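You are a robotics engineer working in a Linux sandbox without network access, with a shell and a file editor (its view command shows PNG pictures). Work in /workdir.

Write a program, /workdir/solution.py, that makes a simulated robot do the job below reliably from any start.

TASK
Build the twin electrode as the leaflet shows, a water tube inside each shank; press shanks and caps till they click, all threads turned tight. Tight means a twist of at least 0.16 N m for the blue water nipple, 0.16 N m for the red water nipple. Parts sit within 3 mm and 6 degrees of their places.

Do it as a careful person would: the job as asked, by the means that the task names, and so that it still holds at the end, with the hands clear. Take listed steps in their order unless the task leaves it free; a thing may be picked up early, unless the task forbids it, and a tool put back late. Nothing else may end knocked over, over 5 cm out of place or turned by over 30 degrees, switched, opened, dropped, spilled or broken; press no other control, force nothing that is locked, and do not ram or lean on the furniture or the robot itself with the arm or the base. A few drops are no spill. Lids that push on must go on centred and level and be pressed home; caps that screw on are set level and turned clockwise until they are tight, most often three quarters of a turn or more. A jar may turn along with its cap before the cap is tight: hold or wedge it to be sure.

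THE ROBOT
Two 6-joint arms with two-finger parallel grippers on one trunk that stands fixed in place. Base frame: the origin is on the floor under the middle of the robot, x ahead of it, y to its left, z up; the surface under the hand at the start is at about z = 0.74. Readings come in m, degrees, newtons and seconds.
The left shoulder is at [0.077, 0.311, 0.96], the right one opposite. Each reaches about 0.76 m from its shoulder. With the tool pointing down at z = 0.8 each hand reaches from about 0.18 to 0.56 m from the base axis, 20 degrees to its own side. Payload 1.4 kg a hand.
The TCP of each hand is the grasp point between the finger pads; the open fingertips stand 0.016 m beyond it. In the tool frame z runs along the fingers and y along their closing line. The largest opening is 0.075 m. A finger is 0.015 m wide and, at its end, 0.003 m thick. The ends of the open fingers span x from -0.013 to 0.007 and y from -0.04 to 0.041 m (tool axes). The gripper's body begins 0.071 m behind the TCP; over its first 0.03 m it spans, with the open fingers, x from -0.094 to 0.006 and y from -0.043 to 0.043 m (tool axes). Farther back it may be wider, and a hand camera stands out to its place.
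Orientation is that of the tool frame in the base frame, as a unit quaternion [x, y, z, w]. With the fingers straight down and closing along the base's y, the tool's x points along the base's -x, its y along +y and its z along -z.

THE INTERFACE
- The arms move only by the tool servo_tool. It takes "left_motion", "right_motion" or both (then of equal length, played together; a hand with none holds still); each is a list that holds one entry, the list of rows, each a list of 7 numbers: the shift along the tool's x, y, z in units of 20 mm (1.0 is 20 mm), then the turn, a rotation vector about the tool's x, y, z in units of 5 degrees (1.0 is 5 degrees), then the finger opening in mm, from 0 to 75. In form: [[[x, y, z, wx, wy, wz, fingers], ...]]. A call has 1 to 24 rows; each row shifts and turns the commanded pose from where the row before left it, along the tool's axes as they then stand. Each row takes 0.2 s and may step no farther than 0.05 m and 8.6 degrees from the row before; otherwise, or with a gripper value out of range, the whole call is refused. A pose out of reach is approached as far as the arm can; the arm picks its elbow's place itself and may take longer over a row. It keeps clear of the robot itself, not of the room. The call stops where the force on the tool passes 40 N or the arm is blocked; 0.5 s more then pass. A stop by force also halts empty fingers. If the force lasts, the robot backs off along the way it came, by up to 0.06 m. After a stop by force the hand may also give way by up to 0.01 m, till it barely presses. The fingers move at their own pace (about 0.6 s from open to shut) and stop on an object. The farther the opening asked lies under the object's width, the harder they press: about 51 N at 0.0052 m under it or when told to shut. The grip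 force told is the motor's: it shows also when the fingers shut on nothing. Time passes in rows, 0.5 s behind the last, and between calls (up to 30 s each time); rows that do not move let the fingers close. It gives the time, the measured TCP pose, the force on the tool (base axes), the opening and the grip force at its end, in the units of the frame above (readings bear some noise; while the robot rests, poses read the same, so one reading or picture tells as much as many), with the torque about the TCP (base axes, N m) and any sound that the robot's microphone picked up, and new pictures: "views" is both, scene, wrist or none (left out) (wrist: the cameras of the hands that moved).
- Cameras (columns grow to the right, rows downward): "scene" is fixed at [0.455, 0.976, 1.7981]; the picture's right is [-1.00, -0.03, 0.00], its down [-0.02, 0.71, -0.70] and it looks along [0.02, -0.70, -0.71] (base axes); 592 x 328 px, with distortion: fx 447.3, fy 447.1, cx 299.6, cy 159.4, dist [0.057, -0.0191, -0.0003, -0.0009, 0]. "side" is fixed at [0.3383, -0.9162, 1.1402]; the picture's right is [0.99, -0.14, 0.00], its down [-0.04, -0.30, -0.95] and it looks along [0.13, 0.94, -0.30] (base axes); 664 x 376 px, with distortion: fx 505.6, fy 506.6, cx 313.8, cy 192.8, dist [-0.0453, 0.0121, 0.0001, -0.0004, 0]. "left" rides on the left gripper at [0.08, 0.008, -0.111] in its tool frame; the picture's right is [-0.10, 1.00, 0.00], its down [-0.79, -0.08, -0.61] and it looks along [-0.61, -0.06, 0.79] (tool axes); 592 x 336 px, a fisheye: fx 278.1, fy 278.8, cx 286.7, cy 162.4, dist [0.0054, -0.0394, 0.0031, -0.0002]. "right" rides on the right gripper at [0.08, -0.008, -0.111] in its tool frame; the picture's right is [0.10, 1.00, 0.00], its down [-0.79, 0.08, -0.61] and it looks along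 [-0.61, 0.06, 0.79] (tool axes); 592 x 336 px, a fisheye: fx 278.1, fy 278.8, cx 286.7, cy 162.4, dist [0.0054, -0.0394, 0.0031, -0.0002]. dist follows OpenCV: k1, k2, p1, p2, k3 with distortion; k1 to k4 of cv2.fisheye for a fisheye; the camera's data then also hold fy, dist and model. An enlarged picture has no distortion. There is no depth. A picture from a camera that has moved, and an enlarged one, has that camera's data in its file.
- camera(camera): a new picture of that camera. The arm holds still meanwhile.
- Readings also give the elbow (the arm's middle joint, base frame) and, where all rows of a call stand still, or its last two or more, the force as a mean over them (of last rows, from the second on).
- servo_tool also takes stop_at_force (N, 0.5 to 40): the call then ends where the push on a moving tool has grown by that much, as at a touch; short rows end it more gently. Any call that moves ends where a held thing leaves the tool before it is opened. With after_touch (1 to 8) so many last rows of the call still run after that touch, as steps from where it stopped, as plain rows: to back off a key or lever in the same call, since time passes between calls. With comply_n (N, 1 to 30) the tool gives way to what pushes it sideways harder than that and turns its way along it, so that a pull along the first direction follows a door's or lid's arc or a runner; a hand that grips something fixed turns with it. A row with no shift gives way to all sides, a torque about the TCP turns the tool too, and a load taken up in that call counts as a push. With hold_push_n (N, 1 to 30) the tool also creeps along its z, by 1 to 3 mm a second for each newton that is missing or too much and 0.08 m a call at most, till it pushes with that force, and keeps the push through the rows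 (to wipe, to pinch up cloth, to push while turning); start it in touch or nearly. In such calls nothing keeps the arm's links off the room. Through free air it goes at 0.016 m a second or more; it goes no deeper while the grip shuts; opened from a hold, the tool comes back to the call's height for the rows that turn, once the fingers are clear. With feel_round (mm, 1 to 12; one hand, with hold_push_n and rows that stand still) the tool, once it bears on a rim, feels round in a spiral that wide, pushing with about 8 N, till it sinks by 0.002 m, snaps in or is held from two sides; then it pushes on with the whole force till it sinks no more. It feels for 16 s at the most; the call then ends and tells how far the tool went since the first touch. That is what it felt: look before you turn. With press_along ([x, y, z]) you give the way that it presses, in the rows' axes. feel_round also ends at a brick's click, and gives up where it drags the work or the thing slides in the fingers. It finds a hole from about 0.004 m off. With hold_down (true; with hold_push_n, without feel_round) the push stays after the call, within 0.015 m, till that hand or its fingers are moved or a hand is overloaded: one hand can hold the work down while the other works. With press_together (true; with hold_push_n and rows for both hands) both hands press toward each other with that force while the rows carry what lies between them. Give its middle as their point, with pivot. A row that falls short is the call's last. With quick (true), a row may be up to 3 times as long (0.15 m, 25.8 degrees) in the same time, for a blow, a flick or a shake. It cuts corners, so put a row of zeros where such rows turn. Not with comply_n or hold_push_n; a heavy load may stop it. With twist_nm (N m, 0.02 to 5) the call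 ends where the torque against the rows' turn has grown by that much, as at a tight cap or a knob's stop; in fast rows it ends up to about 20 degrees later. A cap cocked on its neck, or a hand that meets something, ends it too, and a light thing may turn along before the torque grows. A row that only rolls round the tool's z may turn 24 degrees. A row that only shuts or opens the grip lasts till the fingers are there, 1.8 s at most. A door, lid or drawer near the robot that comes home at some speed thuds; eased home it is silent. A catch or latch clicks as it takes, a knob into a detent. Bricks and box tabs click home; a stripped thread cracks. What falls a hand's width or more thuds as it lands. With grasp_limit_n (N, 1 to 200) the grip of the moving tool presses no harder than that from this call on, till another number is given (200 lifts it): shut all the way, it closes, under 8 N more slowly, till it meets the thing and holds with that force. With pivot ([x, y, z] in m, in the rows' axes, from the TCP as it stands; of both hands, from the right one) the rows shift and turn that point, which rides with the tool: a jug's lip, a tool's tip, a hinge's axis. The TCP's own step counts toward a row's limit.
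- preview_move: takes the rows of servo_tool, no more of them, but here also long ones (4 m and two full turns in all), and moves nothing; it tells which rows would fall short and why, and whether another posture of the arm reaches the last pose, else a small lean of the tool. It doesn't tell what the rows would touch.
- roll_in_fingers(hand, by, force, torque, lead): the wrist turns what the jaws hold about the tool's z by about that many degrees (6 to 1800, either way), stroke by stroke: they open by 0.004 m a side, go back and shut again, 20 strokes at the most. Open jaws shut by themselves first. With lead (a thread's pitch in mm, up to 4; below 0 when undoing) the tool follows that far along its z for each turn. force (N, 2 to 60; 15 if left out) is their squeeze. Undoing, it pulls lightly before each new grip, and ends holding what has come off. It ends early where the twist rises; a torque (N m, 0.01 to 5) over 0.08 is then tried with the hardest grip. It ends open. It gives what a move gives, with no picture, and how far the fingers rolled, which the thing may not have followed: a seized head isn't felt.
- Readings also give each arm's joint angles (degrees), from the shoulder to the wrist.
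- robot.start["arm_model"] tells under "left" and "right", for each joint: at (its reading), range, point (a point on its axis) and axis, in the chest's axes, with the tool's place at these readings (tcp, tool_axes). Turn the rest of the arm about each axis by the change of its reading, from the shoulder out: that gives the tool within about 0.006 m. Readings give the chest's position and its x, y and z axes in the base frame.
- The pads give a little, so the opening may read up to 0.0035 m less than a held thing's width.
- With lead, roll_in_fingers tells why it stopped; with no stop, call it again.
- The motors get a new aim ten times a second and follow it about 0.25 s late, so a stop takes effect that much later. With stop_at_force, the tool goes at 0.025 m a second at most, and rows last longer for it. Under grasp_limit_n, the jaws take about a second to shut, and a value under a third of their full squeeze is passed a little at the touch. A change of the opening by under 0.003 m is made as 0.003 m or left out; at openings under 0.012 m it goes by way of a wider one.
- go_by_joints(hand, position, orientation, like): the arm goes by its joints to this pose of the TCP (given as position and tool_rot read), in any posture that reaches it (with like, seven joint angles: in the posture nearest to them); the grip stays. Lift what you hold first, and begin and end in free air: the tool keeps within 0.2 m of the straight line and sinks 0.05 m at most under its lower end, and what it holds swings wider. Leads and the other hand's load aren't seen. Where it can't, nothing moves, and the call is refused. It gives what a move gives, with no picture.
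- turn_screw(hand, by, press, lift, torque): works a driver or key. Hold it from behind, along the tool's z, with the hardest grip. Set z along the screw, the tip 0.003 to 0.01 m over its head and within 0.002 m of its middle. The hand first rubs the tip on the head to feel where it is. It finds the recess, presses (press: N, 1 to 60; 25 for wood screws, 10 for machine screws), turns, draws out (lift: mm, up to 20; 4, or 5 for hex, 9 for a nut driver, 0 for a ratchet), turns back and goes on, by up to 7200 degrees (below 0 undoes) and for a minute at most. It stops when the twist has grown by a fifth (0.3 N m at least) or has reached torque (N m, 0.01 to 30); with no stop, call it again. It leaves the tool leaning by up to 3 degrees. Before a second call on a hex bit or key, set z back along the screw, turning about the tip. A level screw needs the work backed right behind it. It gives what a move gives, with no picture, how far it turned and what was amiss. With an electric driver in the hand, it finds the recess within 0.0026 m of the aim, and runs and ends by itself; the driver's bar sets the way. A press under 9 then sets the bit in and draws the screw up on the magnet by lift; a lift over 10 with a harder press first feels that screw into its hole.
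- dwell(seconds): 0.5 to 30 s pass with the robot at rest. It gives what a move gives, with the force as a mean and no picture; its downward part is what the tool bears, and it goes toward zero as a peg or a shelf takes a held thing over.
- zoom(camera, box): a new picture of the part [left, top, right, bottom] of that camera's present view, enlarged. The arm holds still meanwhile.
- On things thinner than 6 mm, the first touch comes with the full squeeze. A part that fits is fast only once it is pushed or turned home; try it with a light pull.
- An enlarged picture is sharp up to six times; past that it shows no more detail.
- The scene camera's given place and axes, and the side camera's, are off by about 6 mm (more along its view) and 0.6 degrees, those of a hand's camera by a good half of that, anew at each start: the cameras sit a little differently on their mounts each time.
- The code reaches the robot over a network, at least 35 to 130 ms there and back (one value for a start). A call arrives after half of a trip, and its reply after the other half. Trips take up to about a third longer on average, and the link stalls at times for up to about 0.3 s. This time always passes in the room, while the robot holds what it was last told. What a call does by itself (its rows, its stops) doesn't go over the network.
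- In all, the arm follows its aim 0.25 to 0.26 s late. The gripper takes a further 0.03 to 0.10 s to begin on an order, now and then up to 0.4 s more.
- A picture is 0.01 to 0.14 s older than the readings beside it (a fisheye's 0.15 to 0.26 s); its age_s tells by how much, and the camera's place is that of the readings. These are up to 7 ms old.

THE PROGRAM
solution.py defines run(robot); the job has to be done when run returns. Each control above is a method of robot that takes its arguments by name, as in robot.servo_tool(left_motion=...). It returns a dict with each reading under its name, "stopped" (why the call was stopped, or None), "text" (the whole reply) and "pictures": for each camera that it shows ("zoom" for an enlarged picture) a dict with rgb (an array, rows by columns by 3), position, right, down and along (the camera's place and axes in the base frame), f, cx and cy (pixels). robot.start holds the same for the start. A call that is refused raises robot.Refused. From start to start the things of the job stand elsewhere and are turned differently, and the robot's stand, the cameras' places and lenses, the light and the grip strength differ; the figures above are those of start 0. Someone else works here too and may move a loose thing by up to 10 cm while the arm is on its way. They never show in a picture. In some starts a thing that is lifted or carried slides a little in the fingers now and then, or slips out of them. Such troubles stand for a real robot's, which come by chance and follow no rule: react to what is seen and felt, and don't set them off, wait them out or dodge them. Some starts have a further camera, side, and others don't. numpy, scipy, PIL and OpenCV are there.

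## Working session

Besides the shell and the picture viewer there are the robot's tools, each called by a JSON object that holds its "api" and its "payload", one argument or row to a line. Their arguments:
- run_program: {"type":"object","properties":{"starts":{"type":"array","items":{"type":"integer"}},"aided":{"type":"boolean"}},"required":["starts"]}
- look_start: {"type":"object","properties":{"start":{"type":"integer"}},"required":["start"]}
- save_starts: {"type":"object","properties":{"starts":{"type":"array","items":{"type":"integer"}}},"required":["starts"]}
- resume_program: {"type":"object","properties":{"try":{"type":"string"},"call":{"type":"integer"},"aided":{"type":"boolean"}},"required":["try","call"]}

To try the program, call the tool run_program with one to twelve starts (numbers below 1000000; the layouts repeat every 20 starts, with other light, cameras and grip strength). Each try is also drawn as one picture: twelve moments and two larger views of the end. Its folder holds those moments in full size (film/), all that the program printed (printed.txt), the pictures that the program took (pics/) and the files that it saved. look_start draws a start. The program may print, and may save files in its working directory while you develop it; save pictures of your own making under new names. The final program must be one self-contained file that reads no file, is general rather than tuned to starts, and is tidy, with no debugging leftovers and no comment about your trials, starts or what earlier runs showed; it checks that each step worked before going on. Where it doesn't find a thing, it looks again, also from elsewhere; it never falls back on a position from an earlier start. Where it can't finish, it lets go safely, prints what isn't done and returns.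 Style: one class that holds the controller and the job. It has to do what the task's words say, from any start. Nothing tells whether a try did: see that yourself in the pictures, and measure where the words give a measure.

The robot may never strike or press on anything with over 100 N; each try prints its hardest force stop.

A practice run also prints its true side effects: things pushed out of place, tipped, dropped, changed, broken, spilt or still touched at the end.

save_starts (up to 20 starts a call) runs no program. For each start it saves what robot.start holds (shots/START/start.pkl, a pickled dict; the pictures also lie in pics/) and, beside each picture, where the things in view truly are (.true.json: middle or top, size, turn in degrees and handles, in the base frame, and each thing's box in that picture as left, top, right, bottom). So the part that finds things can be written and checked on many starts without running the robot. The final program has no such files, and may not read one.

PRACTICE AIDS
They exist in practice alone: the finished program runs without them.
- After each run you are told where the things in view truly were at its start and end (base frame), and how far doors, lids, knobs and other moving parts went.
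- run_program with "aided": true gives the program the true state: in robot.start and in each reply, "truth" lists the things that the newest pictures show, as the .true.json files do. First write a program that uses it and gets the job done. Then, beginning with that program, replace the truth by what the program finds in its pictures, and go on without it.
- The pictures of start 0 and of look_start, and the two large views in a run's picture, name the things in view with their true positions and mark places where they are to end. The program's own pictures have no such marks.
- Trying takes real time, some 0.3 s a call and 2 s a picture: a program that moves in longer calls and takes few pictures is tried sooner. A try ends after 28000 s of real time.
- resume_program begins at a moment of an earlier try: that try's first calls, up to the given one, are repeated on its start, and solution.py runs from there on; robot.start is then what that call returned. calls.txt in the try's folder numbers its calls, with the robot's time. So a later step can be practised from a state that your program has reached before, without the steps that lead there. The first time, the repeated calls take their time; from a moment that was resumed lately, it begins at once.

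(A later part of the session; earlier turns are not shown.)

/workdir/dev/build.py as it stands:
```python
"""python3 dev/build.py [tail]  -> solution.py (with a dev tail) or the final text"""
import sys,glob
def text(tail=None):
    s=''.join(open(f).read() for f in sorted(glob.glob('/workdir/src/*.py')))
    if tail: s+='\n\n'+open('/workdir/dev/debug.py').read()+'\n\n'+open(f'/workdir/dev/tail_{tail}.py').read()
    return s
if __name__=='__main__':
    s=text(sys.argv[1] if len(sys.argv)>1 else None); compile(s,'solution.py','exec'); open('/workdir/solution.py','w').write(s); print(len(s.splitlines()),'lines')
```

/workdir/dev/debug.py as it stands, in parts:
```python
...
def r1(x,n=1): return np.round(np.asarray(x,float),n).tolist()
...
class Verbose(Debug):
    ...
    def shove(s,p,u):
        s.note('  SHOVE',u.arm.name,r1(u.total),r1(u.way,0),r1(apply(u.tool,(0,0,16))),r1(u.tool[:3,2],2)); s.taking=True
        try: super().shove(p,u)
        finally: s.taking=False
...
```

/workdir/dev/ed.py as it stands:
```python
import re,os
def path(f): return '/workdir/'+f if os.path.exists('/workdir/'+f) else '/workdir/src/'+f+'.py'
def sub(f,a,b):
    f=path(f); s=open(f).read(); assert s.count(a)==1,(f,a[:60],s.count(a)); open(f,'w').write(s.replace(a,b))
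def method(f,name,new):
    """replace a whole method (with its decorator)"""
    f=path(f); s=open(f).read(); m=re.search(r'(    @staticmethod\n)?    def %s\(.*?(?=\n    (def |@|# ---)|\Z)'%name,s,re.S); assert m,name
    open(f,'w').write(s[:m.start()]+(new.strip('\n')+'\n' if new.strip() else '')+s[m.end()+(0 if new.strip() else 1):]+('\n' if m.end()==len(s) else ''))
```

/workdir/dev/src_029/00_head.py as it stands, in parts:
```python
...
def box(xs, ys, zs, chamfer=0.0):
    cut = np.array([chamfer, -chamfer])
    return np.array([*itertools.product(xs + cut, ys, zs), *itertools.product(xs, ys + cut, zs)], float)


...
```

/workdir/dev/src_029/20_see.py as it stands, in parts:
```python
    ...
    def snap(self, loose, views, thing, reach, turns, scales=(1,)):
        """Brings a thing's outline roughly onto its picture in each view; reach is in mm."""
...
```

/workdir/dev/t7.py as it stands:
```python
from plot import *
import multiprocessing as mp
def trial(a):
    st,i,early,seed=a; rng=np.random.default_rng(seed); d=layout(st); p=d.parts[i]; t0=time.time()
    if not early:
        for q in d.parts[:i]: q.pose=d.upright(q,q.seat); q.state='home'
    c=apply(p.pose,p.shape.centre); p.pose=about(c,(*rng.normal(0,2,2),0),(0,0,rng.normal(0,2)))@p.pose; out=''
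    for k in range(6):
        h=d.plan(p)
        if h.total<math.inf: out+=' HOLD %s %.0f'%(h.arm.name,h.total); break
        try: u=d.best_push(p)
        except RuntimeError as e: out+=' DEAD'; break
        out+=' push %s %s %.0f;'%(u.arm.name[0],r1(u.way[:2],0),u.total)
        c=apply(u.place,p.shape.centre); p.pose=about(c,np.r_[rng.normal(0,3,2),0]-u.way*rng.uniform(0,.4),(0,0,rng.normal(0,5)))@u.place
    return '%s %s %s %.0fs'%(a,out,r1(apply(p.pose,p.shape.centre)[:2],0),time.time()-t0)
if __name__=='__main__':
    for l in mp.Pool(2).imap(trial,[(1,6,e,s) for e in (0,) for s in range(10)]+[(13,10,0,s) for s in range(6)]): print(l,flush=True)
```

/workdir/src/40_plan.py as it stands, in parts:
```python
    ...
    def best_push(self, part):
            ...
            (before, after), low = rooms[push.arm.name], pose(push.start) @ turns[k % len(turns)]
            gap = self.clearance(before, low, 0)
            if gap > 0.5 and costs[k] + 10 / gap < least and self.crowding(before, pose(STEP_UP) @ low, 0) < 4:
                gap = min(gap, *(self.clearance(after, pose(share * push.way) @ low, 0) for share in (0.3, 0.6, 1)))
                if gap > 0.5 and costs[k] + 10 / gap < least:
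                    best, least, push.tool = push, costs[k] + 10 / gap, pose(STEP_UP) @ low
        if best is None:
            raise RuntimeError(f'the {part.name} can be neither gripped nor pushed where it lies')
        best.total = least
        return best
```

```bash
cd /workdir; grep -n "trunk\|things()" src/*.py; cat src/20_see.py | sed -n 1,135p
```

```text
src/05_shapes.py:24:        trunk = [('dark', box((0, 162), (-425, 425), (45, 125))), ('dark', box((0, 112), (-355, 355), (125, 400)))]
src/05_shapes.py:25:        self.trunk = Record(name='trunk', shape=solid(trunk, spacing=10), pose=pose())
src/10_motion.py:237:        things = self.holder, self.trunk, self.leaflet, *self.blocks, *self.parts
src/10_motion.py:250:        things = [thing for thing in self.things() if thing is not arm.load and not any(thing is t for t in without)]
src/20_see.py:104:            hands, others = ([item for item in items if item is not thing] for items in (view.hands, self.things()))
src/30_find.py:50:        for thing in self.things():
src/35_locate.py:8:        large = [thing for thing in self.things() if thing.shape.radius > 60]
src/35_locate.py:104:        things, best = [thing for thing in self.things() if thing is not hidden], Record(cost=math.inf)
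src/40_plan.py:90:        room, things = self.obstacles(other, [part]), [thing for thing in self.things() if thing is not part]
src/40_plan.py:116:        things = [thing for thing in self.things() if thing is not part]

    # ------------------------------------------------------------------ pictures

    @staticmethod
    def given_pose(picture):
        left, _, right = np.linalg.svd(np.array([picture['right'], picture['down'], picture['along']], float).T)
        given = pose(np.multiply(picture['position'], 1000) - TABLE)
        given[:3, :3] = left @ right
        return given

    def camera_pose(self, name, tool=None):
        """Where a camera truly is; for a hand's camera, with the tool at this pose or as it stands."""
        camera = self.cameras[name]
        if tool is None:
            tool = self.arms[name].pose if name in HANDS else pose()
        return tool @ camera.mount @ pose(camera.error[:3], camera.error[3:])

    def through_lens(self, name, points):
        """The pixels of a camera's plain picture for points in its frame."""
        lens = self.cameras[name].lens
        matrix = np.array([[lens['f'], 0, lens['cx']], [0, lens.get('fy', lens['f']), lens['cy']], [0, 0, 1.0]])
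        project = cv2.fisheye.projectPoints if lens.get('model') == 'fisheye' else cv2.projectPoints
        terms = np.array(lens.get('dist', np.zeros(4)), float)
        return project(np.array(points, float).reshape(-1, 1, 3), np.zeros(3), np.zeros(3), matrix, terms)[0][:, 0]

    def look(self, name, target, radius):
        """An enlarged picture of the ball with this radius round a target."""
        point = apply(inverse(self.camera_pose(name)), target)
        point[2] = max(point[2], 0.3 * np.linalg.norm(point))
        lens = self.cameras[name].lens
        size = np.array(lens['rgb'].shape[1::-1])
        half = max(lens['f'] * radius / np.linalg.norm(point), 50 if name in HANDS else size[1] / 12)
        half = min(half, size[1] / 2) * (np.ones(2) if name in HANDS else size / size[1])
        middle = np.clip(self.through_lens(name, point)[0], half, size - half)
        reply = self.robot.zoom(camera=name, box=[int(edge) for edge in (*(middle - half), *(middle + half))])
        return self.view_of(name, self.listen(reply)['pictures']['zoom'])

    def view_of(self, name, picture):
        """A picture with its camera's best known pose and with the hands as they stand in it."""
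        angles = None
        if name in HANDS:
            angles = self.angles_for(self.arms[name], self.given_pose(picture) @ inverse(self.cameras[name].mount))
        tools = {hand: pose(arm.bias) @ self.tool_at(arm, angles + arm.offsets) if hand == name else arm.pose
                 for hand, arm in self.arms.items()}
        lab = cv2.cvtColor(picture['rgb'].astype(np.float32) / 255, cv2.COLOR_RGB2Lab) * np.float32([0.8, 1, 1])
        return Record(camera=name, rgb=picture['rgb'], lab=cv2.GaussianBlur(lab, (0, 0), 0.8), f=picture['f'],
                      centre=np.array([picture['cx'], picture['cy']]), angles=angles,
                      pose=self.camera_pose(name, tools.get(name)),
                      hands=[Record(shape=self.hand_shape(self.arms[hand].width), pose=tools[hand]) for hand in HANDS],
                      balls=np.vstack([self.arm_balls(arm, arm.angles)[:6] for arm in self.arms.values()]))

    @staticmethod
    def pixels(view, points):
        """Where points of the world lie in a view."""
        seen = apply(inverse(view.pose), points)
        return seen[..., :2] / np.maximum(seen[..., 2:], 1.0) * view.f + view.centre

    @staticmethod
    def on_level(view, pixels, height):
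        """The points at a height that some pixels of a view show."""
        flat = (np.asarray(pixels, float) - view.centre) / view.f
        rays = np.concatenate([flat, np.ones_like(flat[..., :1])], axis=-1) @ view.pose[:3, :3].T
        return view.pose[:3, 3] + rays * (height - view.pose[2, 3]) / np.minimum(rays[..., 2:], -1e-3)

    @staticmethod
    def behind(eye, points, thing, margin):
        """Which points a thing, grown by a margin, hides from an eye."""
        back, shape = inverse(thing.pose), thing.shape
        eye, points = apply(back, eye), apply(back, points)
        near = np.linalg.norm(np.cross(unit(points - eye), shape.centre - eye), axis=1) < shape.radius + margin + 1
        hidden = np.zeros(len(points), bool)
        if near.any():
            height = points[near] @ shape.planes[:, :3].T + shape.planes[:, 3] - margin
            rise = (eye - points[near]) @ shape.planes[:, :3].T
            crossing = -height / np.where(np.abs(rise) < 1e-9, 1e-9, rise)
            enters = np.maximum.reduceat(np.where(rise < 0, crossing, 0), shape.starts, axis=1)
            leaves = np.minimum.reduceat(np.where(rise < 0, 1, crossing), shape.starts, axis=1)
            hidden[near] = ((np.maximum(enters, 0) < leaves) & (leaves < 1)).any(axis=1)
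        return hidden

    def in_sight(self, eye, points, hands, balls, things):
        """Which points an eye sees past the hands, the arms and some things."""
        rays = points - eye
        along = np.clip((balls[:, :3] - eye) @ rays.T / (rays ** 2).sum(1), 0, 1)
        seen = (np.linalg.norm(eye + along[..., None] * rays - balls[:, None, :3], axis=2) > balls[:, 3:]).all(axis=0)
        for hand in hands:
            seen &= ~self.behind(eye, points, hand, 0.8)
        for thing in things:
            seen &= ~self.behind(eye, points, thing, -0.3)
        return seen

    def edges(self, view, thing):
        """The points of a thing's edges that a view shows, with their pixels and the normals there.

        Inner edges of a face that is seen edge-on are left out, since they would be taken for the outline.
        """
        shape, eye = thing.shape, view.pose[:3, 3]
        facing = (shape.normals * unit(apply(inverse(thing.pose), eye) - shape.points)[:, None]).sum(2)
        index = np.flatnonzero(shape.sharp & ((facing.prod(axis=1) < 0) | shape.crease & (facing.min(axis=1) > 0.25)))
        points = apply(thing.pose, shape.points[index])
        pixels = self.pixels(view, points)
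        keep = ((pixels > 3) & (pixels < np.array(view.lab.shape[1::-1]) - 4)).all(axis=1)
        if keep.any():
            hands, others = ([item for item in items if item is not thing] for items in (view.hands, self.things()))
            keep[keep] = self.in_sight(eye, points[keep], hands, view.balls, [thing] + others)
        index, points, pixels = index[keep], points[keep], pixels[keep]
        along = unit(self.pixels(view, points + 0.1 * shape.tangents[index] @ thing.pose[:3, :3].T) - pixels)
        return shape.points[index], pixels, along[:, ::-1] * (-1, 1)

    @staticmethod
    def search(view, pixels, normals, reach, turns, scales=(1,)):
        """Shifts and turns an outline to where the picture has most edges of the same directions."""
        step = 4 if reach > 30 else 2
        small = cv2.resize(view.lab, None, fx=1 / step, fy=1 / step, interpolation=cv2.INTER_AREA)
        dx, dy = (cv2.Sobel(small, cv2.CV_32F, *order) / 8 for order in ((1, 0), (0, 1)))
        xx, yy, xy = (dx * dx).sum(2), (dy * dy).sum(2), (dx * dy).sum(2)
        strength, direction = 1 - 3 / (np.sqrt(xx + yy) + 3), 0.5 * np.arctan2(2 * xy, xx - yy)
        span = int(reach / step)
        maps = [np.pad(cv2.GaussianBlur(strength * np.cos(direction - k * np.pi / 12) ** 8, (0, 0), 1.0), 2 * span + 1,
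                       constant_values=0.1) for k in range(12)]
        middle, best, found = pixels.mean(0), -1, pixels
        for turn, scale in itertools.product(turns, scales):
            moved = (pixels - middle) @ pose(turn=(0, 0, turn))[:2, :2].T * scale + middle
            bins = np.round((np.arctan2(normals[:, 1], normals[:, 0]) + turn * RAD) * 12 / np.pi).astype(int) % 12
            cells = np.clip(np.round((moved + 0.5) / step - 0.5), -span, np.add(small.shape[1::-1], span - 1))
            score = sum(maps[k][y:y + 2 * span + 1, x:x + 2 * span + 1]
                        for k, (x, y) in zip(bins, cells.astype(int) + span + 1))
            if score.max() > best:
                best = score.max()
                found = moved + step * (np.array(np.unravel_index(score.argmax(), score.shape))[::-1] - span)
        return found

    @staticmethod
    def match(view, pixels, normals, reach):
        """For each pixel the best edge within reach along its normal, and how clear that edge is (0 to 1)."""
```

```bash
cd /workdir/dev; cat > e.py <<'EOF'
from ed import *
sub('05_shapes',"box((0, 162), (-425","box((0, 182), (-425")
EOF
python3 e.py; cd ..; sed -n '135,$p' src/20_see.py; cat src/25_calibrate.py
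```

```text
        """For each pixel the best edge within reach along its normal, and how clear that edge is (0 to 1)."""
        step = 0.5 if reach < 8 else 1.0
        offsets = np.arange(-reach - 1, reach + 1.01, step)
        line = pixels[:, None] + offsets[:, None] * normals[:, None]
        profile = sum(cv2.remap(view.lab, (line + side * normals[:, None, ::-1] * (1, -1)).astype(np.float32), None,
                                cv2.INTER_LINEAR, borderMode=cv2.BORDER_REPLICATE) for side in (-1.5, 0, 1.5)) / 3
        slope = np.linalg.norm(profile[:, 2:] - profile[:, :-2], axis=2) / (2 * step)
        before, peak, after, offsets = slope[:, :-2], slope[:, 1:-1], slope[:, 2:], offsets[2:-2]
        merit = ((peak >= before) & (peak > after)) * peak / (peak + 3) * np.exp(-0.5 * (offsets / reach) ** 2)
        at = np.arange(len(pixels)), merit.argmax(1)
        curve = np.minimum(before[at] - 2 * peak[at] + after[at], -1e-6)
        shift = offsets[at[1]] + step * np.clip(0.5 * (before[at] - after[at]) / curve, -1, 1)
        return pixels + shift[:, None] * normals, (merit[at] > 0) * np.clip((peak[at] - 0.6) / 2.5, 0, 1)

    def adjust(self, loose, links):
        """Moves views and things, each held back by its spread, so that points come to lie on their pixel lines."""
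        column = {id(item): slice(6 * k, 6 * k + 6) for k, item in enumerate(loose)}
        spread = np.concatenate([item.spread for item in loose])
        for _ in range(4):
            matrix, pull = np.diag(spread ** -2.0), np.concatenate([item.moved for item in loose]) / spread ** 2
            for view, thing, points, normals, targets, weights, scale in links:
                relative = inverse(view.pose) @ thing.pose
                seen = apply(relative, points)
                flat = seen[:, :2] / seen[:, 2:]
                miss = ((flat * view.f + view.centre - targets) * normals).sum(1)
                slope = view.f / seen[:, 2:] * np.c_[normals, -(normals * flat).sum(1)]
                rows = np.zeros((len(points), len(spread)))
                if id(view) in column:
                    rows[:, column[id(view)]] = -np.c_[slope, np.cross(seen, slope) * RAD]
                if id(thing) in column:
                    local = slope @ relative[:3, :3]
                    rows[:, column[id(thing)]] = np.c_[local, np.cross(points - thing.shape.centre, local) * RAD]
                trust = weights / (scale * (1 + (miss / scale) ** 2)) ** 2
                matrix += rows.T @ (rows * trust[:, None])
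                pull += rows.T @ (trust * miss)
            change = np.linalg.solve(matrix, pull)
            for item in loose:
                item.moved = item.moved - change[column[id(item)]]
                pivot = item.shape.centre if hasattr(item, 'shape') else np.zeros(3)
                item.pose = item.guess @ about(pivot, item.moved[:3], item.moved[3:])

    @staticmethod
    def loosen(item, shift, turn):
        """Lets a view or a thing move from its present pose, by about so much along and about its own axes."""
        item.guess, item.moved = item.pose, np.zeros(6)
        item.spread = np.r_[np.ones(3) * shift, np.ones(3) * turn]
        return item

    def snap(self, loose, views, thing, reach, turns, scales=(1,)):
        """Brings a thing's outline roughly onto its picture in each view; reach is in mm."""
        links = []
        for view in views:
            points, pixels, normals = self.edges(view, thing)
            if len(points) >= 8:
                every = slice(None, None, 1 + len(points) // 200)
                points, pixels, normals = points[every], pixels[every], normals[every]
                span = reach * view.f / np.linalg.norm(apply(thing.pose, points.mean(0)) - view.pose[:3, 3])
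                found = self.search(view, pixels, normals, min(span, 140), turns, scales)
                links += [(view, thing, points, np.tile(axis, (len(points), 1)), found, 8, 40) for axis in np.eye(2)]
        self.adjust(loose, links)

    def refine(self, loose, views, things, reaches=(10, 6, 4, 3, 2)):
        """Fits the things' edges to the pictures. Returns, by view and thing, the share of edge points that fit."""
        shares = np.zeros((len(views), len(things)))
        for reach in reaches:
            links = []
            for at in np.ndindex(shares.shape):
                view, thing = views[at[0]], things[at[1]]
                points, pixels, normals = self.edges(view, thing)
                if len(points):
                    slop = 0.3 * view.f / np.linalg.norm(apply(thing.pose, points.mean(0)) - view.pose[:3, 3])
                    targets, weights = self.match(view, pixels, normals, reach + slop)
                    links.append((view, thing, points, normals, targets, weights, (reach + slop) / 2 + 0.3))
                    fits = np.abs(((targets - pixels) * normals).sum(1)) < 0.8 + slop
                    shares[at] = weights[fits].sum() / max(len(points), 12)
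            self.adjust(loose, links)
        return shares

    def best_fit(self, loose, views, things, reach):
        """Fits things from where they are and after rough searches for the first. Returns the best fit's shares."""
        start, options = [(item.moved, item.pose) for item in loose], []
        for wide in (0, 1, 2.5):
            for item, state in zip(loose, start):
                item.moved, item.pose = state
            if wide:
                self.snap(loose[:1], views, things[0], reach * wide, np.arange(-2, 3) * 4 * wide)
            shares = self.refine(loose, views, things, (14, 10, 6, 4, 3, 2))[:, 0]
            merit = shares.mean() - 0.015 * np.linalg.norm(loose[0].moved[:3])
            options.append((merit, shares, [(item.moved, item.pose) for item in loose]))
            if merit > 0.85 - 0.2 * wide:
                break
        _, shares, states = max(options, key=lambda option: option[0])
        for item, state in zip(loose, states):
            item.moved, item.pose = state
        return shares

    # ------------------------------------------------------------------ the holder as a yardstick

    def viewpoint(self, arm, target, heading, dip, distance, off_axis=22):
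        """The tool pose whose camera sees a target from a distance, looking along heading and dip (0 is down)."""
        tool = leaning((0, 0, 0), heading, dip - off_axis)
        eye = target - leaning((0, 0, 0), heading, dip)[:3, 2] * distance
        return pose(eye - self.camera_pose(arm.name, tool)[:3, 3]) @ tool

    def outward(self, arm, place):
        """The heading from an arm's shoulder to a place."""
        return bearing(np.subtract(place, SHOULDERS[arm.name]))

    def find_holder(self):
        """Finds the holder with a fixed camera or else, looking round, with a hand's camera."""
        if any(self.spot_holder(name) for name in self.cameras if name not in HANDS):
            return
        for heading, arm in itertools.product((-25, 15, -55, 45), self.arms.values()):
            side = 1 if arm.name == 'left' else -1
            self.travel(arm, pose(SHOULDERS[arm.name], (0, 0, side * heading)) @ leaning((290, 0, 70), 0, 25))
            self.grip(arm, 75)
            if self.spot_holder(arm.name):
                return
        raise RuntimeError('the holder is not found')

    def spot_holder(self, name):
        """Looks for the orange block in the whole view of a camera. Returns whether it is there."""
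        view = self.look(name, apply(self.camera_pose(name), (0, 0, 100)), 1000)
        grid = np.stack(np.meshgrid(np.arange(100, 900, 4), np.arange(-700, 800, 4), 46), axis=-1)[:, :, 0]
        plan = cv2.remap(view.lab, self.pixels(view, grid).astype(np.float32), None, cv2.INTER_LINEAR)
        orange = ((plan[..., 1] > 12) & (plan[..., 2] > 10)).astype(np.float32)
        x, y = np.mgrid[-160:161:4, -160:161:4][::-1]
        best, found = 0, None
        for yaw in range(-90, 90, 4):
            across = np.abs(x * math.cos(yaw * RAD) + y * math.sin(yaw * RAD))
            along = np.abs(y * math.cos(yaw * RAD) - x * math.sin(yaw * RAD))
            inner, outer = (across < 30) & (along < 115), (across < 55) & (along < 140)
            rim = outer & ~inner
            score = cv2.filter2D(orange, -1, np.float32(inner / inner.sum() - rim / rim.sum()))
            if score.max() > best:
                best, found = score.max(), pose(grid.reshape(-1, 3)[score.argmax()] * (1, 1, 0), (0, 0, yaw))
        if best < 0.4:
            return False
        before, self.holder.pose = self.holder.pose, found @ pose(turn=(0, 0, 180 * (found[:2, 0] @ found[:2, 3] < 0)))
        view = self.look(name, apply(found, (0, 0, 30)), 150)
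        loose = [self.loosen(self.holder, (15, 15, 0.01), (0.01, 0.01, 5)),
                 self.loosen(view, 3, 0.1 + 2 * (name in HANDS))]
        self.snap(loose, [view], self.holder, 30, (-6, -3, 0, 3, 6))
        share = self.refine(loose, [view], [self.holder], (12, 8, 5, 3, 2))[0, 0]
        holes = apply(self.holder.pose, [(0, y, HOLDER_TOP + 2) for y in HOLES.values()])
        spotted = share > 0.4 and self.shown(view, holes).sum() >= 3
        self.holder.pose = self.holder.pose if spotted else before
        return spotted

    def find_leaflet(self, view):
        """Finds the leaflet, which leans behind the holder, by its border against the green table."""
        green = cv2.GaussianBlur(np.float32(self.bare(self.colours(view.rgb))), (0, 0), 0.7)
        lower = [(0, y, 0, 1, 0) for y in range(-200, 201, 20)]
        sides = [(0.58 * z, 212 * side, z, 0, -side) for z in range(10, 160, 10) for side in (-1, 1)]
        border = np.array(lower + sides)
        inward = border[:, 3:] @ np.array([(5, 0, 8.6), (0, 10, 0)])
        shifts = np.array(list(itertools.product(range(70, 320, 6), range(-250, 251, 8), [0])))[:, None]
        best, found = 0.3, None
        for yaw in range(-21, 22, 3):
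            lines = apply(pose(turn=(0, 0, yaw)), [border[:, :3] - inward, border[:, :3] + inward])
            pixels = [np.float32(self.pixels(view, apply(self.holder.pose, line + shifts))) for line in lines]
            outside, inside = (cv2.remap(green, places, None, cv2.INTER_LINEAR) for places in pixels)
            score = (outside - inside).mean(axis=1)
            if score.max() > best:
                best, found = score.max(), self.holder.pose @ pose(shifts[score.argmax(), 0], (0, 0, yaw))
        self.leaflet.pose = found
        if found is not None:
            self.refine([self.loosen(self.leaflet, (8, 8, 0.01), (0.01, 0.01, 3))], [view], [self.leaflet], (5, 3, 2))

    def sight_holder(self, name, reach):
        """Takes a picture of the holder and learns from it where the camera truly is. Returns whether that worked."""
        view = self.look(name, apply(self.holder.pose, (0, 0, 30)), 150)
        guess, best, found = view.pose, 0, None
        for scale in (1, 0.95, 1.05):
            view.pose = guess
            loose = [self.loosen(view, 10, 3)]
            self.snap(loose, [view], self.holder, reach, (-6, -3, 0, 3, 6), (scale,))
            self.snap(loose, [view], self.holder, 10, (-1, 0, 1), (0.98, 1, 1.02))
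            share = self.refine(loose, [view], [self.holder], (16, 12, 8, 5, 3, 2))[0, 0]
            if share > best:
                best, found = share, view.pose
            if best > 0.75:
                break
        if best < 0.5:
            return False
        self.sightings.append(Record(camera=name, angles=view.angles, relative=inverse(self.holder.pose) @ found))
        if name in HANDS:
            view.pose = guess
            self.sight_fingers(view)
        self.calibrate()
        return True

    def sight_fingers(self, view):
        """Learns from the outline of the open fingers where the TCP lies before the hand's camera."""
        hand, guess = view.hands[HANDS.index(view.camera)], view.pose
        for scale in (1, 0.97, 1.03, 0.94, 1.06):
            view.pose = guess
            loose = [self.loosen(view, 4, 0.3)]
            self.snap(loose, [view], hand, 9, (0,), (scale - 0.01, scale + 0.01))
            if len(self.edges(view, hand)[0]) > 90 and self.refine(loose, [view], [hand])[0, 0] > 0.7:
                self.cameras[view.camera].tcps.append(apply(inverse(view.pose), hand.pose[:3, 3]))
                return

    def calibrate(self):
        """Finds the holder's pose, the joints' offsets and the cameras' errors that explain all sightings."""
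        arms, cameras = list(self.arms.values()), [self.cameras[name] for name in HANDS]
        spread = np.r_[[100, 100, 30], [1.0, 1.0, 1.5, 2.5, 2.5, 2.5] * 2, [3, 3, 3, 0.35, 0.35, 0.35] * 2]
        centre = self.holder.pose

        def misses(values):
            self.holder.pose = centre @ pose((*values[:2], 0), (0, 0, values[2]))
            result = [values / spread]
            for arm, camera, offsets, error in zip(arms, cameras, *values[3:].reshape(2, 2, 6)):
                arm.offsets, camera.error = offsets.copy(), error.copy()
                if camera.tcps:
                    tcp = inverse(self.camera_pose(arm.name, pose()))[:3, 3]
                    result.append((tcp - np.median(camera.tcps, axis=0)) / 0.4)
                for sighting in [sighting for sighting in self.sightings if sighting.camera == arm.name]:
                    eye = self.camera_pose(arm.name, self.tool_at(arm, sighting.angles + arm.offsets))
                    miss = inverse(self.holder.pose) @ eye @ inverse(sighting.relative)
                    near = np.r_[miss[:3, 3] / 1.0, turn_of(miss) / 0.3]
                    result.append(near / (1 + (near @ near) / 16) ** 0.25)
            return np.concatenate(result)

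        values = np.r_[0, 0, 0, np.ravel([arm.offsets for arm in arms]), np.ravel([camera.error for camera in cameras])]
        misses(least_squares(misses, values, x_scale=spread, ftol=1e-4, max_nfev=15).x)
        for sighting in self.sightings:
            if sighting.camera not in HANDS:
                self.cameras[sighting.camera].mount = self.holder.pose @ sighting.relative
        for arm in arms:
            arm.angles = self.angles_for(arm, arm.reading) + arm.offsets
            arm.pose = self.tool_at(arm, arm.angles)

    def calibrate_arm(self, arm):
        """Looks at the holder from several sides, to learn how the arm's readings differ from the truth."""
        good = 0
        for turn, dip in ((0, 50), (35, 40), (25, 72), (-25, 70), (-35, 40), (0, 25), (15, 55), (-15, 55), (0, 62)):
            target = apply(self.holder.pose, (0, 0, 30))
            for less, distance in itertools.product((1, 0.6, 0.3), (300, 340, 390, 450, 520, 600)):
                tool = self.viewpoint(arm, target, self.outward(arm, target) + turn * less, dip, distance)
                if (tool[2, 3] > 150 and self.slack(arm, tool) > 2 and self.camera_pose(arm.name, tool)[2, 3] > 165
                        and self.clearance(self.obstacles(arm), tool, 75, arm=arm) > 35):
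                    self.travel(arm, tool)
                    self.grip(arm, 75)
                    good += self.sight_holder(arm.name, 25 if good > 1 else 70)
                    if not self.sightings and self.spot_holder(arm.name):
                        good += self.sight_holder(arm.name, 25)
                    break
            if good >= 6 and self.cameras[arm.name].tcps:
                break
        if good < 3:
            raise RuntimeError(f'the {arm.name} camera does not make out the holder')
        self.rest(arm)
```

```bash
cd /workdir; cat src/30_find.py src/35_locate.py
```

```text
    # ------------------------------------------------------------------ finding the loose things

    @staticmethod
    def colours(rgb):
        """For each colour of the job, how well each pixel fits it. The green table sets the white balance."""
        logs = np.log(cv2.GaussianBlur(rgb.astype(np.float32), (0, 0), 0.7) + 8)
        green = (logs[..., 1] > logs[..., 0] + 0.15) & (logs[..., 1] > logs[..., 2] + 0.03)
        logs -= np.median(logs[green], axis=0) if green.mean() > 0.03 else np.float32([4.65, 4.99, 4.79])
        tones = np.dstack([logs[..., 0] - logs[..., 1], logs[..., 2] - logs[..., 1], logs[..., 1]])
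        return {name: sum(np.exp(-0.5 * (((tones - np.float32(mean)) / np.float32(spread)) ** 2).sum(2))
                          / np.float32(16 * np.prod(spread) * len(shades)) for mean, spread in shades)
                for name, shades in SHADES.items()}

    @staticmethod
    def bare(fits):
        """The pixels that show the bare table."""
        return fits['table'] > 0.5 * sum(fit for name, fit in fits.items() if name != 'table') + 0.01

    def paint(self, view, shape, place, canvas, corner=(0, 0)):
        """Fills what a shape covers in a view, each piece with its number from 1 on."""
        pieces = [apply(place, corners) for _, corners in shape.pieces]
        depths = [apply(inverse(view.pose), corners)[:, 2] for corners in pieces]
        for index in np.argsort([-depth.mean() for depth in depths]):
            points = pieces[index]
            if depths[index].min() < 15:
                points = apply(place, shape.points[shape.piece == index])
                points = points[apply(inverse(view.pose), points)[:, 2] > 15]
            if len(points):
                outline = cv2.convexHull(np.int32((self.pixels(view, points) - corner) * 4))
                cv2.fillConvexPoly(canvas, outline, int(index) + 1, shift=2)
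        return canvas

    def evidence(self, view):
        """A reduced copy of a view, with maps of how much each pixel speaks for each colour of a loose thing."""
        height, width = view.rgb.shape[:2]
        middle = self.on_level(view, (width / 2, height / 2), 0)
        grain = min(np.linalg.norm(middle - view.pose[:3, 3]), 1500) / view.f
        scale = min(1.0, grain / 0.7)
        rgb = cv2.resize(view.rgb, None, fx=scale, fy=scale, interpolation=cv2.INTER_AREA)
        small = Record(pose=view.pose, f=view.f * scale, centre=(view.centre + 0.5) * scale - 0.5, grain=grain / scale)
        fits = self.colours(rgb)
        veiled, fixed = np.zeros((2, *rgb.shape[:2]), np.uint8)
        for hand in view.hands:
            self.paint(small, hand.shape, hand.pose, veiled)
        for ball in view.balls:
            depth = apply(inverse(view.pose), ball[:3])[2]
            if depth > 2 * ball[3]:
                cv2.circle(veiled, np.int32(self.pixels(small, ball[:3])), int(ball[3] * small.f / depth), 1, -1)
        for thing in self.things():
            if getattr(thing, 'state', None) != 'loose':
                self.paint(small, thing.shape, thing.pose, fixed)
        small.veiled, small.fixed = (cv2.dilate(mask, np.ones((5, 5))) > 0 for mask in (veiled, fixed))
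        small.table, small.maps = self.bare(fits), {}
        for name, fit in fits.items():
            rival = fits['table'] + 0.15 * np.max([other for key, other in fits.items() if key != name], axis=0)
            weight = np.clip(np.log((fit + 0.02) / (rival + 0.02)), -1.5, 2.0)
            small.maps[name] = np.float32(np.where(small.veiled, 0, np.where(small.fixed, -0.1, weight)))
        return small

    @staticmethod
    def resting_pose(part, place, heading, tilt):
        """A part's pose on the table with its middle over a place, its axis swung by tilt toward heading."""
        turn = pose(turn=(0, 0, heading)) @ pose(turn=(0, tilt, 0))
        lowest = min(apply(turn, corners)[:, 2].min() for _, corners in part.shape.pieces)
        return pose((*(place - apply(turn, part.shape.centre))[:2], -lowest)) @ turn

    def try_pose(self, small, part, place, slide):
        """Slides a part's picture by up to slide pixels to where the colours speak for it most."""
        outline = self.pixels(small, apply(place, part.shape.skin))
        corner = np.floor(outline.min(0)).astype(int) - 1
        size = np.ceil(outline.max(0)).astype(int) + 2 - corner
        if size.max() > 600:
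            return Record(part=part, pose=place, score=0.0)
        labels = self.paint(small, part.shape, place, np.zeros(size[::-1], np.uint8), corner)
        names = [colour for colour, _ in part.shape.pieces]
        shift = np.float32([[1, 0, slide[0] - corner[0]], [0, 1, slide[1] - corner[1]]])
        score = 0
        for name in sorted(set(names)):
            patch = cv2.warpAffine(small.maps[name], shift, size + 2 * slide, flags=cv2.INTER_NEAREST)
            score += cv2.matchTemplate(patch, np.float32([0] + [n == name for n in names])[labels], cv2.TM_CCORR)
        step = np.array(np.unravel_index(score.argmax(), score.shape))[::-1] - slide
        middle = apply(place, part.shape.centre)
        moved = self.on_level(small, self.pixels(small, middle) + step, middle[2]) - middle
        return Record(part=part, pose=pose(moved) @ place, score=float(score.max()))

    def best_pose(self, small, part, place, slide):
        """Tries a part at a place in all the ways that it may lie."""
        best, step = Record(score=0.0), min(15, round(400 / part.shape.radius))
        for tilt in part.tilts:
            for heading in range(0, 360 if tilt % 180 else 180 if part.kind == 'block' else 1, step):
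                option = self.try_pose(small, part, self.resting_pose(part, place, heading, tilt), slide)
                option.score *= 1 if tilt == part.tilts[0] else 0.88
                best = max(best, option, key=lambda option: option.score)
        for _ in range(3 * (part.shape.radius > 30 and best.score > 0)):
            centre = apply(best.pose, part.shape.centre)
            places = [about(centre, turn=(0, 0, turn)) @ best.pose for turn in (-4, 0, 4)]
            best = max((self.try_pose(small, part, at, slide // 3) for at in places), key=lambda option: option.score)
        return best

    def candidates(self, small, part, known):
        """The best pose of a part at each patch of its colour; known keeps what was worked out before."""
        patches = cv2.morphologyEx(np.uint8(small.maps[part.colour] > 0.7), cv2.MORPH_OPEN, np.ones((3, 3)))
        patches = cv2.morphologyEx(patches, cv2.MORPH_CLOSE, np.ones((3, 3)))
        for left, top, width, height, area in cv2.connectedComponentsWithStats(patches)[2][1:]:
            key = part.model, part.tilts, left, top, width, height, area
            if key not in known:
                known[key] = Record(score=0.0)
                place = self.on_level(small, (left + width / 2, top + height / 2), part.width / 2)
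                pixel = np.linalg.norm(place - small.pose[:3, 3]) / small.f
                around = np.s_[max(0, top - 10):top + height + 10, max(0, left - 10):left + width + 10]
                if (0.08 < area * pixel ** 2 / part.area < 8 and small.table[around].mean() > 0.08
                        and min(np.linalg.norm(place - shoulder) for shoulder in SHOULDERS.values()) < 850):
                    slide = np.int32(np.maximum((width, height), part.shape.radius / pixel) * 0.55)
                    known[key] = self.best_pose(small, part, place, slide)
            yield known[key]

    def detect(self, small):
        """The loose things in a view: always the one that explains most of what is still unexplained."""
        models = {(part.model, part.tilts): part for part in self.blocks + self.parts
                  if part.state == 'loose' and part.tilts}
        found, known = [], {}
        for _ in range(20):
            options = [option for part in models.values() for option in self.candidates(small, part, known)]
            best = max(options, key=lambda option: option.score, default=None)
            if best is None or best.score * small.grain ** 2 < 60:
                break
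            covered = self.judge(small, best)
            best.score = 0.0
            if best.plausible:
                found.append(best)
                small.fixed |= covered
                for weights in small.maps.values():
                    weights[covered] = -0.1
        return [item for item in found if item.quality > 0.3]

    def judge(self, small, option):
        """Rates a pose by how well it is filled, set off from the table and in full view; returns what it covers."""
        margin = 30
        size = np.add(small.table.shape, 2 * margin)
        labels = self.paint(small, option.part.shape, option.pose, np.zeros(size, np.uint8), (-margin, -margin))
        distance = cv2.distanceTransform(np.uint8(labels == 0), cv2.DIST_L2, 3) * small.grain
        open_view, table, fixed = (np.pad(mask, margin) for mask in (~small.veiled, small.table, small.fixed))
        body, rim = labels > 0, (distance > 2.5) & (distance < 7)
        shown = (body & open_view & ~fixed).sum()
        filled = option.score / max(shown, 1)
        apart = (rim & table).sum() / max((rim & open_view & ~fixed).sum(), 1)
        option.whole = open_view[distance < 3].mean() > (0.8 if option.part.kind == 'block' else 0.97)
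        option.plausible = filled > 0.6 and apart > 0.55
        option.quality = min(filled, 1.5) * (shown / body.sum()) ** 2
        return (distance < 2.5)[margin:-margin, margin:-margin]

    # ------------------------------------------------------------------ keeping track of the loose things

    def shown(self, view, points):
        """Which points lie in a view, with nothing before them."""
        pixels = self.pixels(view, points)
        inside = ((pixels > 0) & (pixels < np.array(view.rgb.shape[1::-1]))).all(axis=1)
        large = [thing for thing in self.things() if thing.shape.radius > 60]
        return inside & self.in_sight(view.pose[:3, 3], points, view.hands, view.balls, large)

    @staticmethod
    def merit(view, points):
        """How much a view counts at some points: the nearer and steeper, the more."""
        ways = view.pose[:3, 3] - points
        return 500 * ways[..., 2] / (ways ** 2).sum(-1)

    def note_find(self, part, place, weight):
        self.finds.append(Record(part=part, pose=place, centre=apply(place, part.shape.centre), weight=weight))

    def learn(self, view):
        """Adds what a view shows to the finds. In a near view older finds fade, or go if the table is bare there."""
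        small = self.evidence(view)
        for find in self.finds if view.camera in HANDS else ():
            disc = turned((0, 3), (0, 7), (0, find.part.width / 2), sides=8)
            spot = np.minimum(find.centre, (np.inf, np.inf, 12)) + disc
            if self.shown(view, spot + (0, 0, 10)).all():
                pixels = np.float32([self.pixels(small, spot)])
                bare = cv2.remap(np.float32(small.table), pixels, None, cv2.INTER_NEAREST)
                find.weight *= 0.6 * (bare.mean() < 0.8)
        self.finds = [find for find in self.finds if find.weight]
        for thing in self.blocks + self.parts:
            thing.pose = None if thing.state == 'loose' else thing.pose
        for find in self.detect(small):
            part, options = find.part, []
            for shift in (0, -15, 15, -30, 30) if part.kind == 'block' else (0,):
                part.pose = find.pose @ pose((0, shift, 0))
                options.append((self.fit_resting(part, [view], 5)[0], part.pose))
            share, part.pose = max(options, key=lambda option: option[0])
            weight = find.quality * share * self.merit(view, part.pose[:3, 3]) * (1 if find.whole else 0.1)
            self.note_find(part, part.pose, weight)
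            if part.kind == 'block':
                self.learn_tube(view, part, weight)
            part.pose = None
        seen = np.all([self.shown(view, self.ground + step) for step in ring(14, 0, sides=4)], axis=0)
        self.unseen = self.unseen * np.exp(-2 * seen * self.merit(view, self.ground))
        self.assign()

    def learn_tube(self, view, block, weight):
        """Tells by its height which water tube stands in the middle of a block. Where that is hidden, either may."""
        foot, tubes = block.pose @ pose((0, 0, 4)), [part for part in self.parts if not part.tilts]
        options = [(0.0, tube, foot) for tube in tubes]
        if self.shown(view, apply(foot, [(0, 0, 25), (0, 0, 65), (0, 0, 92)])).all():
            for index, tube in enumerate(tubes):
                tube.pose = foot
                options[index] = (self.fit_resting(tube, [view], 2)[0] - 0.55) * (tube.length - 17), tube, tube.pose
                tube.pose = None
        best = max([-math.inf] + [score for score, _, _ in options])
        for score, tube, place in options if best > -8 else ():
            belief = 0.05 if score == 0 else 0.15 if score < best else 1 if best > 0 else 0.3
            self.note_find(tube, place, weight * belief)

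    def assign(self):
        """Gives each loose thing the place at which the finds speak most for it."""
        def together(a, b):
            reach = max(16, a.part.shape.radius * (a.part.model == b.part.model))
            return np.linalg.norm(a.centre - b.centre) < reach and (a.part.kind == 'block') == (b.part.kind == 'block')

        finds, loose = self.finds, [thing for thing in self.blocks + self.parts if thing.state == 'loose']
        for find in finds:
            find.support = sum(other.weight for other in finds
                               if other.part.model == find.part.model and together(find, other))
        chosen = {thing.model: [] for thing in self.blocks + self.parts}
        while finds:
            best = max(finds, key=lambda find: find.support + find.weight)
            model = best.part.model
            wanted = len(chosen[model]) < sum(thing.model == model for thing in loose)
            chosen[model] += [best] * wanted
            finds = [find for find in finds if not (together(find, best) and (wanted or find.part.model == model))]
        for twins in chosen.values():
            twins.sort(key=lambda find: find.centre @ self.holder.pose[:3, 1])
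        for thing in loose:
            find = chosen[thing.model].pop() if chosen[thing.model] else Record(pose=None, support=0.0)
            thing.pose, thing.support = find.pose, find.support

    def forget(self, part):
        """Drops the finds of a part at its place."""
        centre = apply(part.pose, part.shape.centre)
        self.finds = [find for find in self.finds if np.linalg.norm(find.centre - centre) > (
            part.shape.radius + 10 if find.part.model == part.model else 16 * (find.part.kind != 'block'))]

    def watch_by_hand(self, points, radius, earlier=(), hidden=None, dips=(12, 25, 38, 50, 62)):
        """Posts the hand whose camera sees some points best, from elsewhere than in earlier views. Returns its arm."""
        target, options = points.mean(axis=0), []
        for arm, turn, dip, distance in itertools.product(self.arms.values(), range(-80, 81, 20), dips,
                                                          radius + np.array([130, 180, 240, 310, 400])):
            tool = self.viewpoint(arm, target, self.outward(arm, target) + turn, dip, distance, 20)
            eye = self.camera_pose(arm.name, tool)[:3, 3]
            alike = sum(max(0, unit(eye - target) @ unit(view.pose[:3, 3] - target)) ** 8 for view in earlier)
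            way = np.linalg.norm(tool[:3, 3] - arm.pose[:3, 3])
            cost = self.strain(arm, tool) + distance / 120 + (dip / 40) ** 2 + 5 * alike + way / 600
            if tool[2, 3] > 115 and cost < math.inf and not arm.load:
                options.append((cost, arm, tool, eye))
        rooms = {name: self.obstacles(arm) for name, arm in self.arms.items()}
        things, best = [thing for thing in self.things() if thing is not hidden], Record(cost=math.inf)
        for cost, arm, tool, eye in sorted(options, key=lambda option: option[0]):
            if cost < best.cost:
                cost += 10 * (1 - self.in_sight(eye, points, [], np.zeros((0, 4)), things).mean())
            if cost < best.cost and self.clearance(rooms[arm.name], tool, 75) > 28:
                best = Record(cost=cost, arm=arm, tool=tool)
        if best.cost == math.inf:
            return None
        self.travel(best.arm, best.tool)
        self.grip(best.arm, 75)
        return best.arm

    def near_view(self, points, radius, earlier=(), hidden=None):
        """A picture of some points from a hand's camera or, if none gets near them, from the scene camera."""
        arm = self.watch_by_hand(points, radius, earlier, hidden)
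        return self.look(arm.name if arm else 'scene', points.mean(axis=0), radius)

    def mark_unseen(self, near=None):
        """Counts all of the table within reach as not yet looked at, most of all near a place."""
        ground = apply(self.holder.pose, list(itertools.product(range(-390, 301, 30), range(-600, 601, 30), [8])))
        reach = np.min([np.linalg.norm(ground - shoulder, axis=1) for shoulder in SHOULDERS.values()], axis=0)
        fixed = [thing for thing in (self.holder, self.leaflet) if thing.pose is not None]
        ground = ground[(reach < 790) & ((ground[:, 0] > 175) | (np.abs(ground[:, 1]) > 440))]
        self.ground = ground[self.in_sight(np.array([400, 0, 1e5]), ground, [], np.zeros((0, 4)), fixed)]
        distance = np.linalg.norm(self.ground - (self.holder.pose[:3, 3] if near is None else near), axis=1)
        self.unseen = 1 / (1 + (distance / (350 if near is None else 110)) ** 2)

    def view_near(self, thing, earlier):
        """A picture of a loose thing from near by."""
        skin = apply(thing.pose, thing.shape.skin)
        return self.near_view(skin[skin[:, 2] > (3 if thing.tilts else 22)][::4], 105, earlier, thing)

    def seek(self, things, looks):
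        """Looks in turn at the least seen part of the table and at a doubtful find, until some things are found."""
        near, views = np.linalg.norm(self.ground[:, None] - self.ground, axis=2) < 95, []
        for count in range(looks):
            doubtful = [thing for thing in things if thing.pose is None or thing.support < 0.45]
            placed = [thing for thing in doubtful if thing.pose is not None]
            patch = near[(near @ self.unseen ** 2).argmax()]
            if not doubtful:
                return
            if placed and count % 3 < 2:
                views.append(self.view_near(placed[count // 3 * 2 % len(placed) - count % 3], views))
            else:
                least_seen = patch & (self.unseen > self.unseen[patch].max() / 3)
                views.append(self.near_view(self.ground[least_seen], 140, views))
                self.unseen[patch] *= 0.5
            self.learn(views[-1])
            if count % 3 == 2 and len(placed) < len(doubtful):
                self.learn(self.look('scene', self.ground[patch].mean(axis=0), 150))

    def fit_resting(self, part, views, reach, rise=0.5):
        """Fits a part that rests on the table to some views. Returns the share of its edges that fit in each.

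        rise is how far its height may seem to be off.
        """
        up = np.abs(part.pose[2, :3])
        loose = [self.loosen(part, 4 - (4 - rise) * up, (0.5 + 200 / part.length * up) * (1, 1, 0) + (0, 0, part.spin))]
        self.snap(loose, views[:1], part, reach, (-8, -4, 0, 4, 8))
        loose += [self.loosen(Record(**vars(view)), 2, 0.3) for view in views[1:]]
        self.snap(loose[1:], loose[1:], part, reach, (0,)) if views[1:] else None
        return self.refine(loose, views[:1] + loose[1:], [part])[:, 0]

    def identify(self, part, views):
        """Tries all ways in which a part may rest at its place. Returns how well the best fits, and its lead."""
        centre, heading, options = apply(part.pose, part.shape.centre), bearing(part.pose[:3, 2]), []
        turns = (0, 180) if part.length > 60 else range(0, 360, 24)
        places = [(self.resting_pose(part, centre, heading + turn, tilt), 0.06 * (tilt != part.tilts[0]))
                  for tilt in part.tilts for turn in (turns if tilt % 180 else [0])]
        for part.pose, rarity in places or [(part.pose, 0)]:
            options.append((self.fit_resting(part, views, 6).mean() - rarity, part.pose))
        share, part.pose = max(options, key=lambda option: option[0])
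        cosines = [place[:3, 2] @ part.pose[:3, 2] for _, place in options]
        both_ways = part.kind in ('tube', 'sleeve')
        return share, share - max([0] + [other for (other, _), cosine in zip(options, cosines)
                                         if (abs(cosine) if both_ways else cosine) < 0.85])

    def locate(self, part):
        """Finds a loose part and makes sure from near by how it lies."""
        views, centre = [], None
        for _ in range(9):
            if part.pose is None:
                self.mark_unseen(centre)
                self.seek([part], 24)
            if part.pose is None:
                part.tilts, part.fallen = part.tilts + part.fallen, ()
                raise RuntimeError(f'the {part.name} is not found')
            centre = apply(part.pose, part.shape.centre)
            views = [self.view_near(part, views), *views]
            self.learn(views[0])
            if part.pose is None or np.linalg.norm(apply(part.pose, part.shape.centre) - centre) > 45:
                views = []
                continue
            share, lead = self.identify(part, views)
            if share > 0.45 and lead > (0.12, 0.06, 0)[len(views) - 1]:
                return
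            if len(views) == 3:
                self.forget(part)
                self.assign()
                views = []
        raise RuntimeError(f'the {part.name} is not made out')
```

```bash
cd /workdir/dev; cat > e.py <<'EOF'
from ed import *
sub('40_plan',"        best.total = least\n","")
sub('35_locate',"""        self.snap(loose[1:], loose[1:], part, reach, (0,)) if views[1:] else None
""","""        if views[1:]:
            self.snap(loose[1:], loose[1:], part, reach, (0,))
""")
sub('dev/debug.py',"u.arm.name,r1(u.total),r1(u.way,0)","u.arm.name,r1(u.way,0)")
EOF
python3 e.py; cat lay.py; sed -i "s/,u.total)/,0)/" t7.py mc.py; cd ..; python3 dev/build.py; cd dev; export OMP_NUM_THREADS=1; timeout 560 python3 lay.py 2>&1 | cut -c1-220
```

```text
from off import *
import json
HP=pickle.load(open('/workdir/dev/holders.pkl','rb'))
LEAF=pickle.load(open('/workdir/dev/leaflets.pkl','rb')) if os.path.exists('/workdir/dev/leaflets.pkl') else {}
def layout(st):
    d=fake(st)
    for f in glob.glob(f'/workdir/shots/{st}/pics/*.true.json'):
        j=json.load(open(f)); d.take_truth(j if isinstance(j,list) else j.get('things'))
    d.use_truth(); c=HP[st][0]*1000
    d.holder.pose=pose((370,443,0),(0,0,45)) if st==2 else pose((525,50 if st==11 else round(c[1]/50)*50,0))
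    pic=d.robot.start['pictures']['scene']; lens=d.cameras['scene'].lens
    K=np.array([[lens['f'],0,lens['cx']],[0,lens['fy'],lens['cy']],[0,0,1.]])
    rgb=cv2.undistort(pic['rgb'],K,np.array(lens['dist'],float))
    v=d.view_of('scene',{**pic,'rgb':rgb}); d.find_leaflet(v)
    for a in d.arms.values(): a.angles=d.angles_for(a,d.rest_pose(a)); a.pose=d.rest_pose(a)
    return d
def reach(p): return min(np.linalg.norm((apply(p.pose,p.shape.centre)-s)[:2]) for s in SHOULDERS.values())
def chain(d,p):
    out=''
    if p.pose is None: return '?'
    for _ in range(7):
        h=d.plan(p)
        if h.total==math.inf:
            try: u=d.best_push(p)
            except RuntimeError: return out+'NONE(r%.0f)'%reach(p)
            out+='PUSH(r%.0f):%.0f>'%(reach(p),u.total); p.pose=u.place; continue
        if h.direct:
            st=d.setting(h.arm,p,inverse(h.tool)@p.pose,True)
            return out+'%s%d:%.0f/%s'%(h.arm.name[0],h.tilt,h.total,'w%.0f'%st.watcher.cost if st.cost<math.inf else 'X')
        out+='S%s%.0f:%.0f>'%(h.arm.name[0],h.tilt,h.total)
        ih=d.squared(h.tool,p); p.tilts,p.fallen=p.tilts+p.fallen,()
        t=d.better_place(h.arm,p,ih,{})
        if t is None: return out+'NOPLACE'
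        T=t@ih; tilt=min((0,90,93),key=lambda a:abs(a-math.degrees(math.acos(T[2,2])))+100*(a not in p.tilts))
        p.pose=d.resting_pose(p,apply(T,p.shape.centre),bearing(T[:3,2]),tilt); p.moves+=1
    return out+'LOOP'
def plan(st):
    d=layout(st); out=[]; t0=time.time()
    for p in d.parts:
        txt=chain(d,p)
        if p.kind=='nipple':
            p.pose=d.upright(p,p.rest); a,t=d.stroke_for(p); txt+='(%s%d@%.0f)'%(a.name[0],len(t),math.degrees(math.acos(-t[0][2,2])))
        if p.kind in('dust cap','shank','cap'):
            p.pose=d.upright(p,p.rest); h=d.best_regrip(p); txt+='[%s%d]'%(h.arm.name[0],h.tilt) if h.total<math.inf else '[NOREGRIP]'
        out.append(txt); p.pose=d.upright(p,p.seat); p.state='home'
    return '%2d %s  %s %.0fs'%(st,' '.join(out),'' if d.leaflet.pose is not None else 'NOLEAF',time.time()-t0)
if __name__=='__main__':
    import multiprocessing as mp
    for l in mp.Pool(2).imap(plan,[int(a) for a in sys.argv[1:]] or range(20)): print(l,flush=True)
2116 lines
 0 l57:6/w8(l21@10) r-50:7/w7(r21@10) l18:4/w8[l18] r18:5/w8[r18] l34:3/w3 r42:3/w3 l-50:8/w2[l26] Sr0:4>r70:6/w3[r26] l34:4/w8 r34:4/w8 l63:9/w7[l26] r-50:8/w7[r26]   32s
multiprocessing.pool.RemoteTraceback: 
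"""
Traceback (most recent call last):
  File "/workdir/dev/lay.py", line 40, in plan
    txt=chain(d,p)
  File "/workdir/dev/lay.py", line 26, in chain
    out+='PUSH(r%.0f):%.0f>'%(reach(p),u.total); p.pose=u.place; continue
                                       ^^^^^^^
AttributeError: 'types.SimpleNamespace' object has no attribute 'total'. Did you mean: 'tool'?
"""

The above exception was the direct cause of the following exception:

Traceback (most recent call last):
  File "/workdir/dev/lay.py", line 49, in <module>
    for l in mp.Pool(2).imap(plan,[int(a) for a in sys.argv[1:]] or range(20)): print(l,flush=True)
             ~~~~~~~~~~~~~~~^^^^^^^^^^^^^^^^^^^^^^^^^^^^^^^^^^^^^^^^^^^^^^^^^^
AttributeError: 'types.SimpleNamespace' object has no attribute 'total'
```

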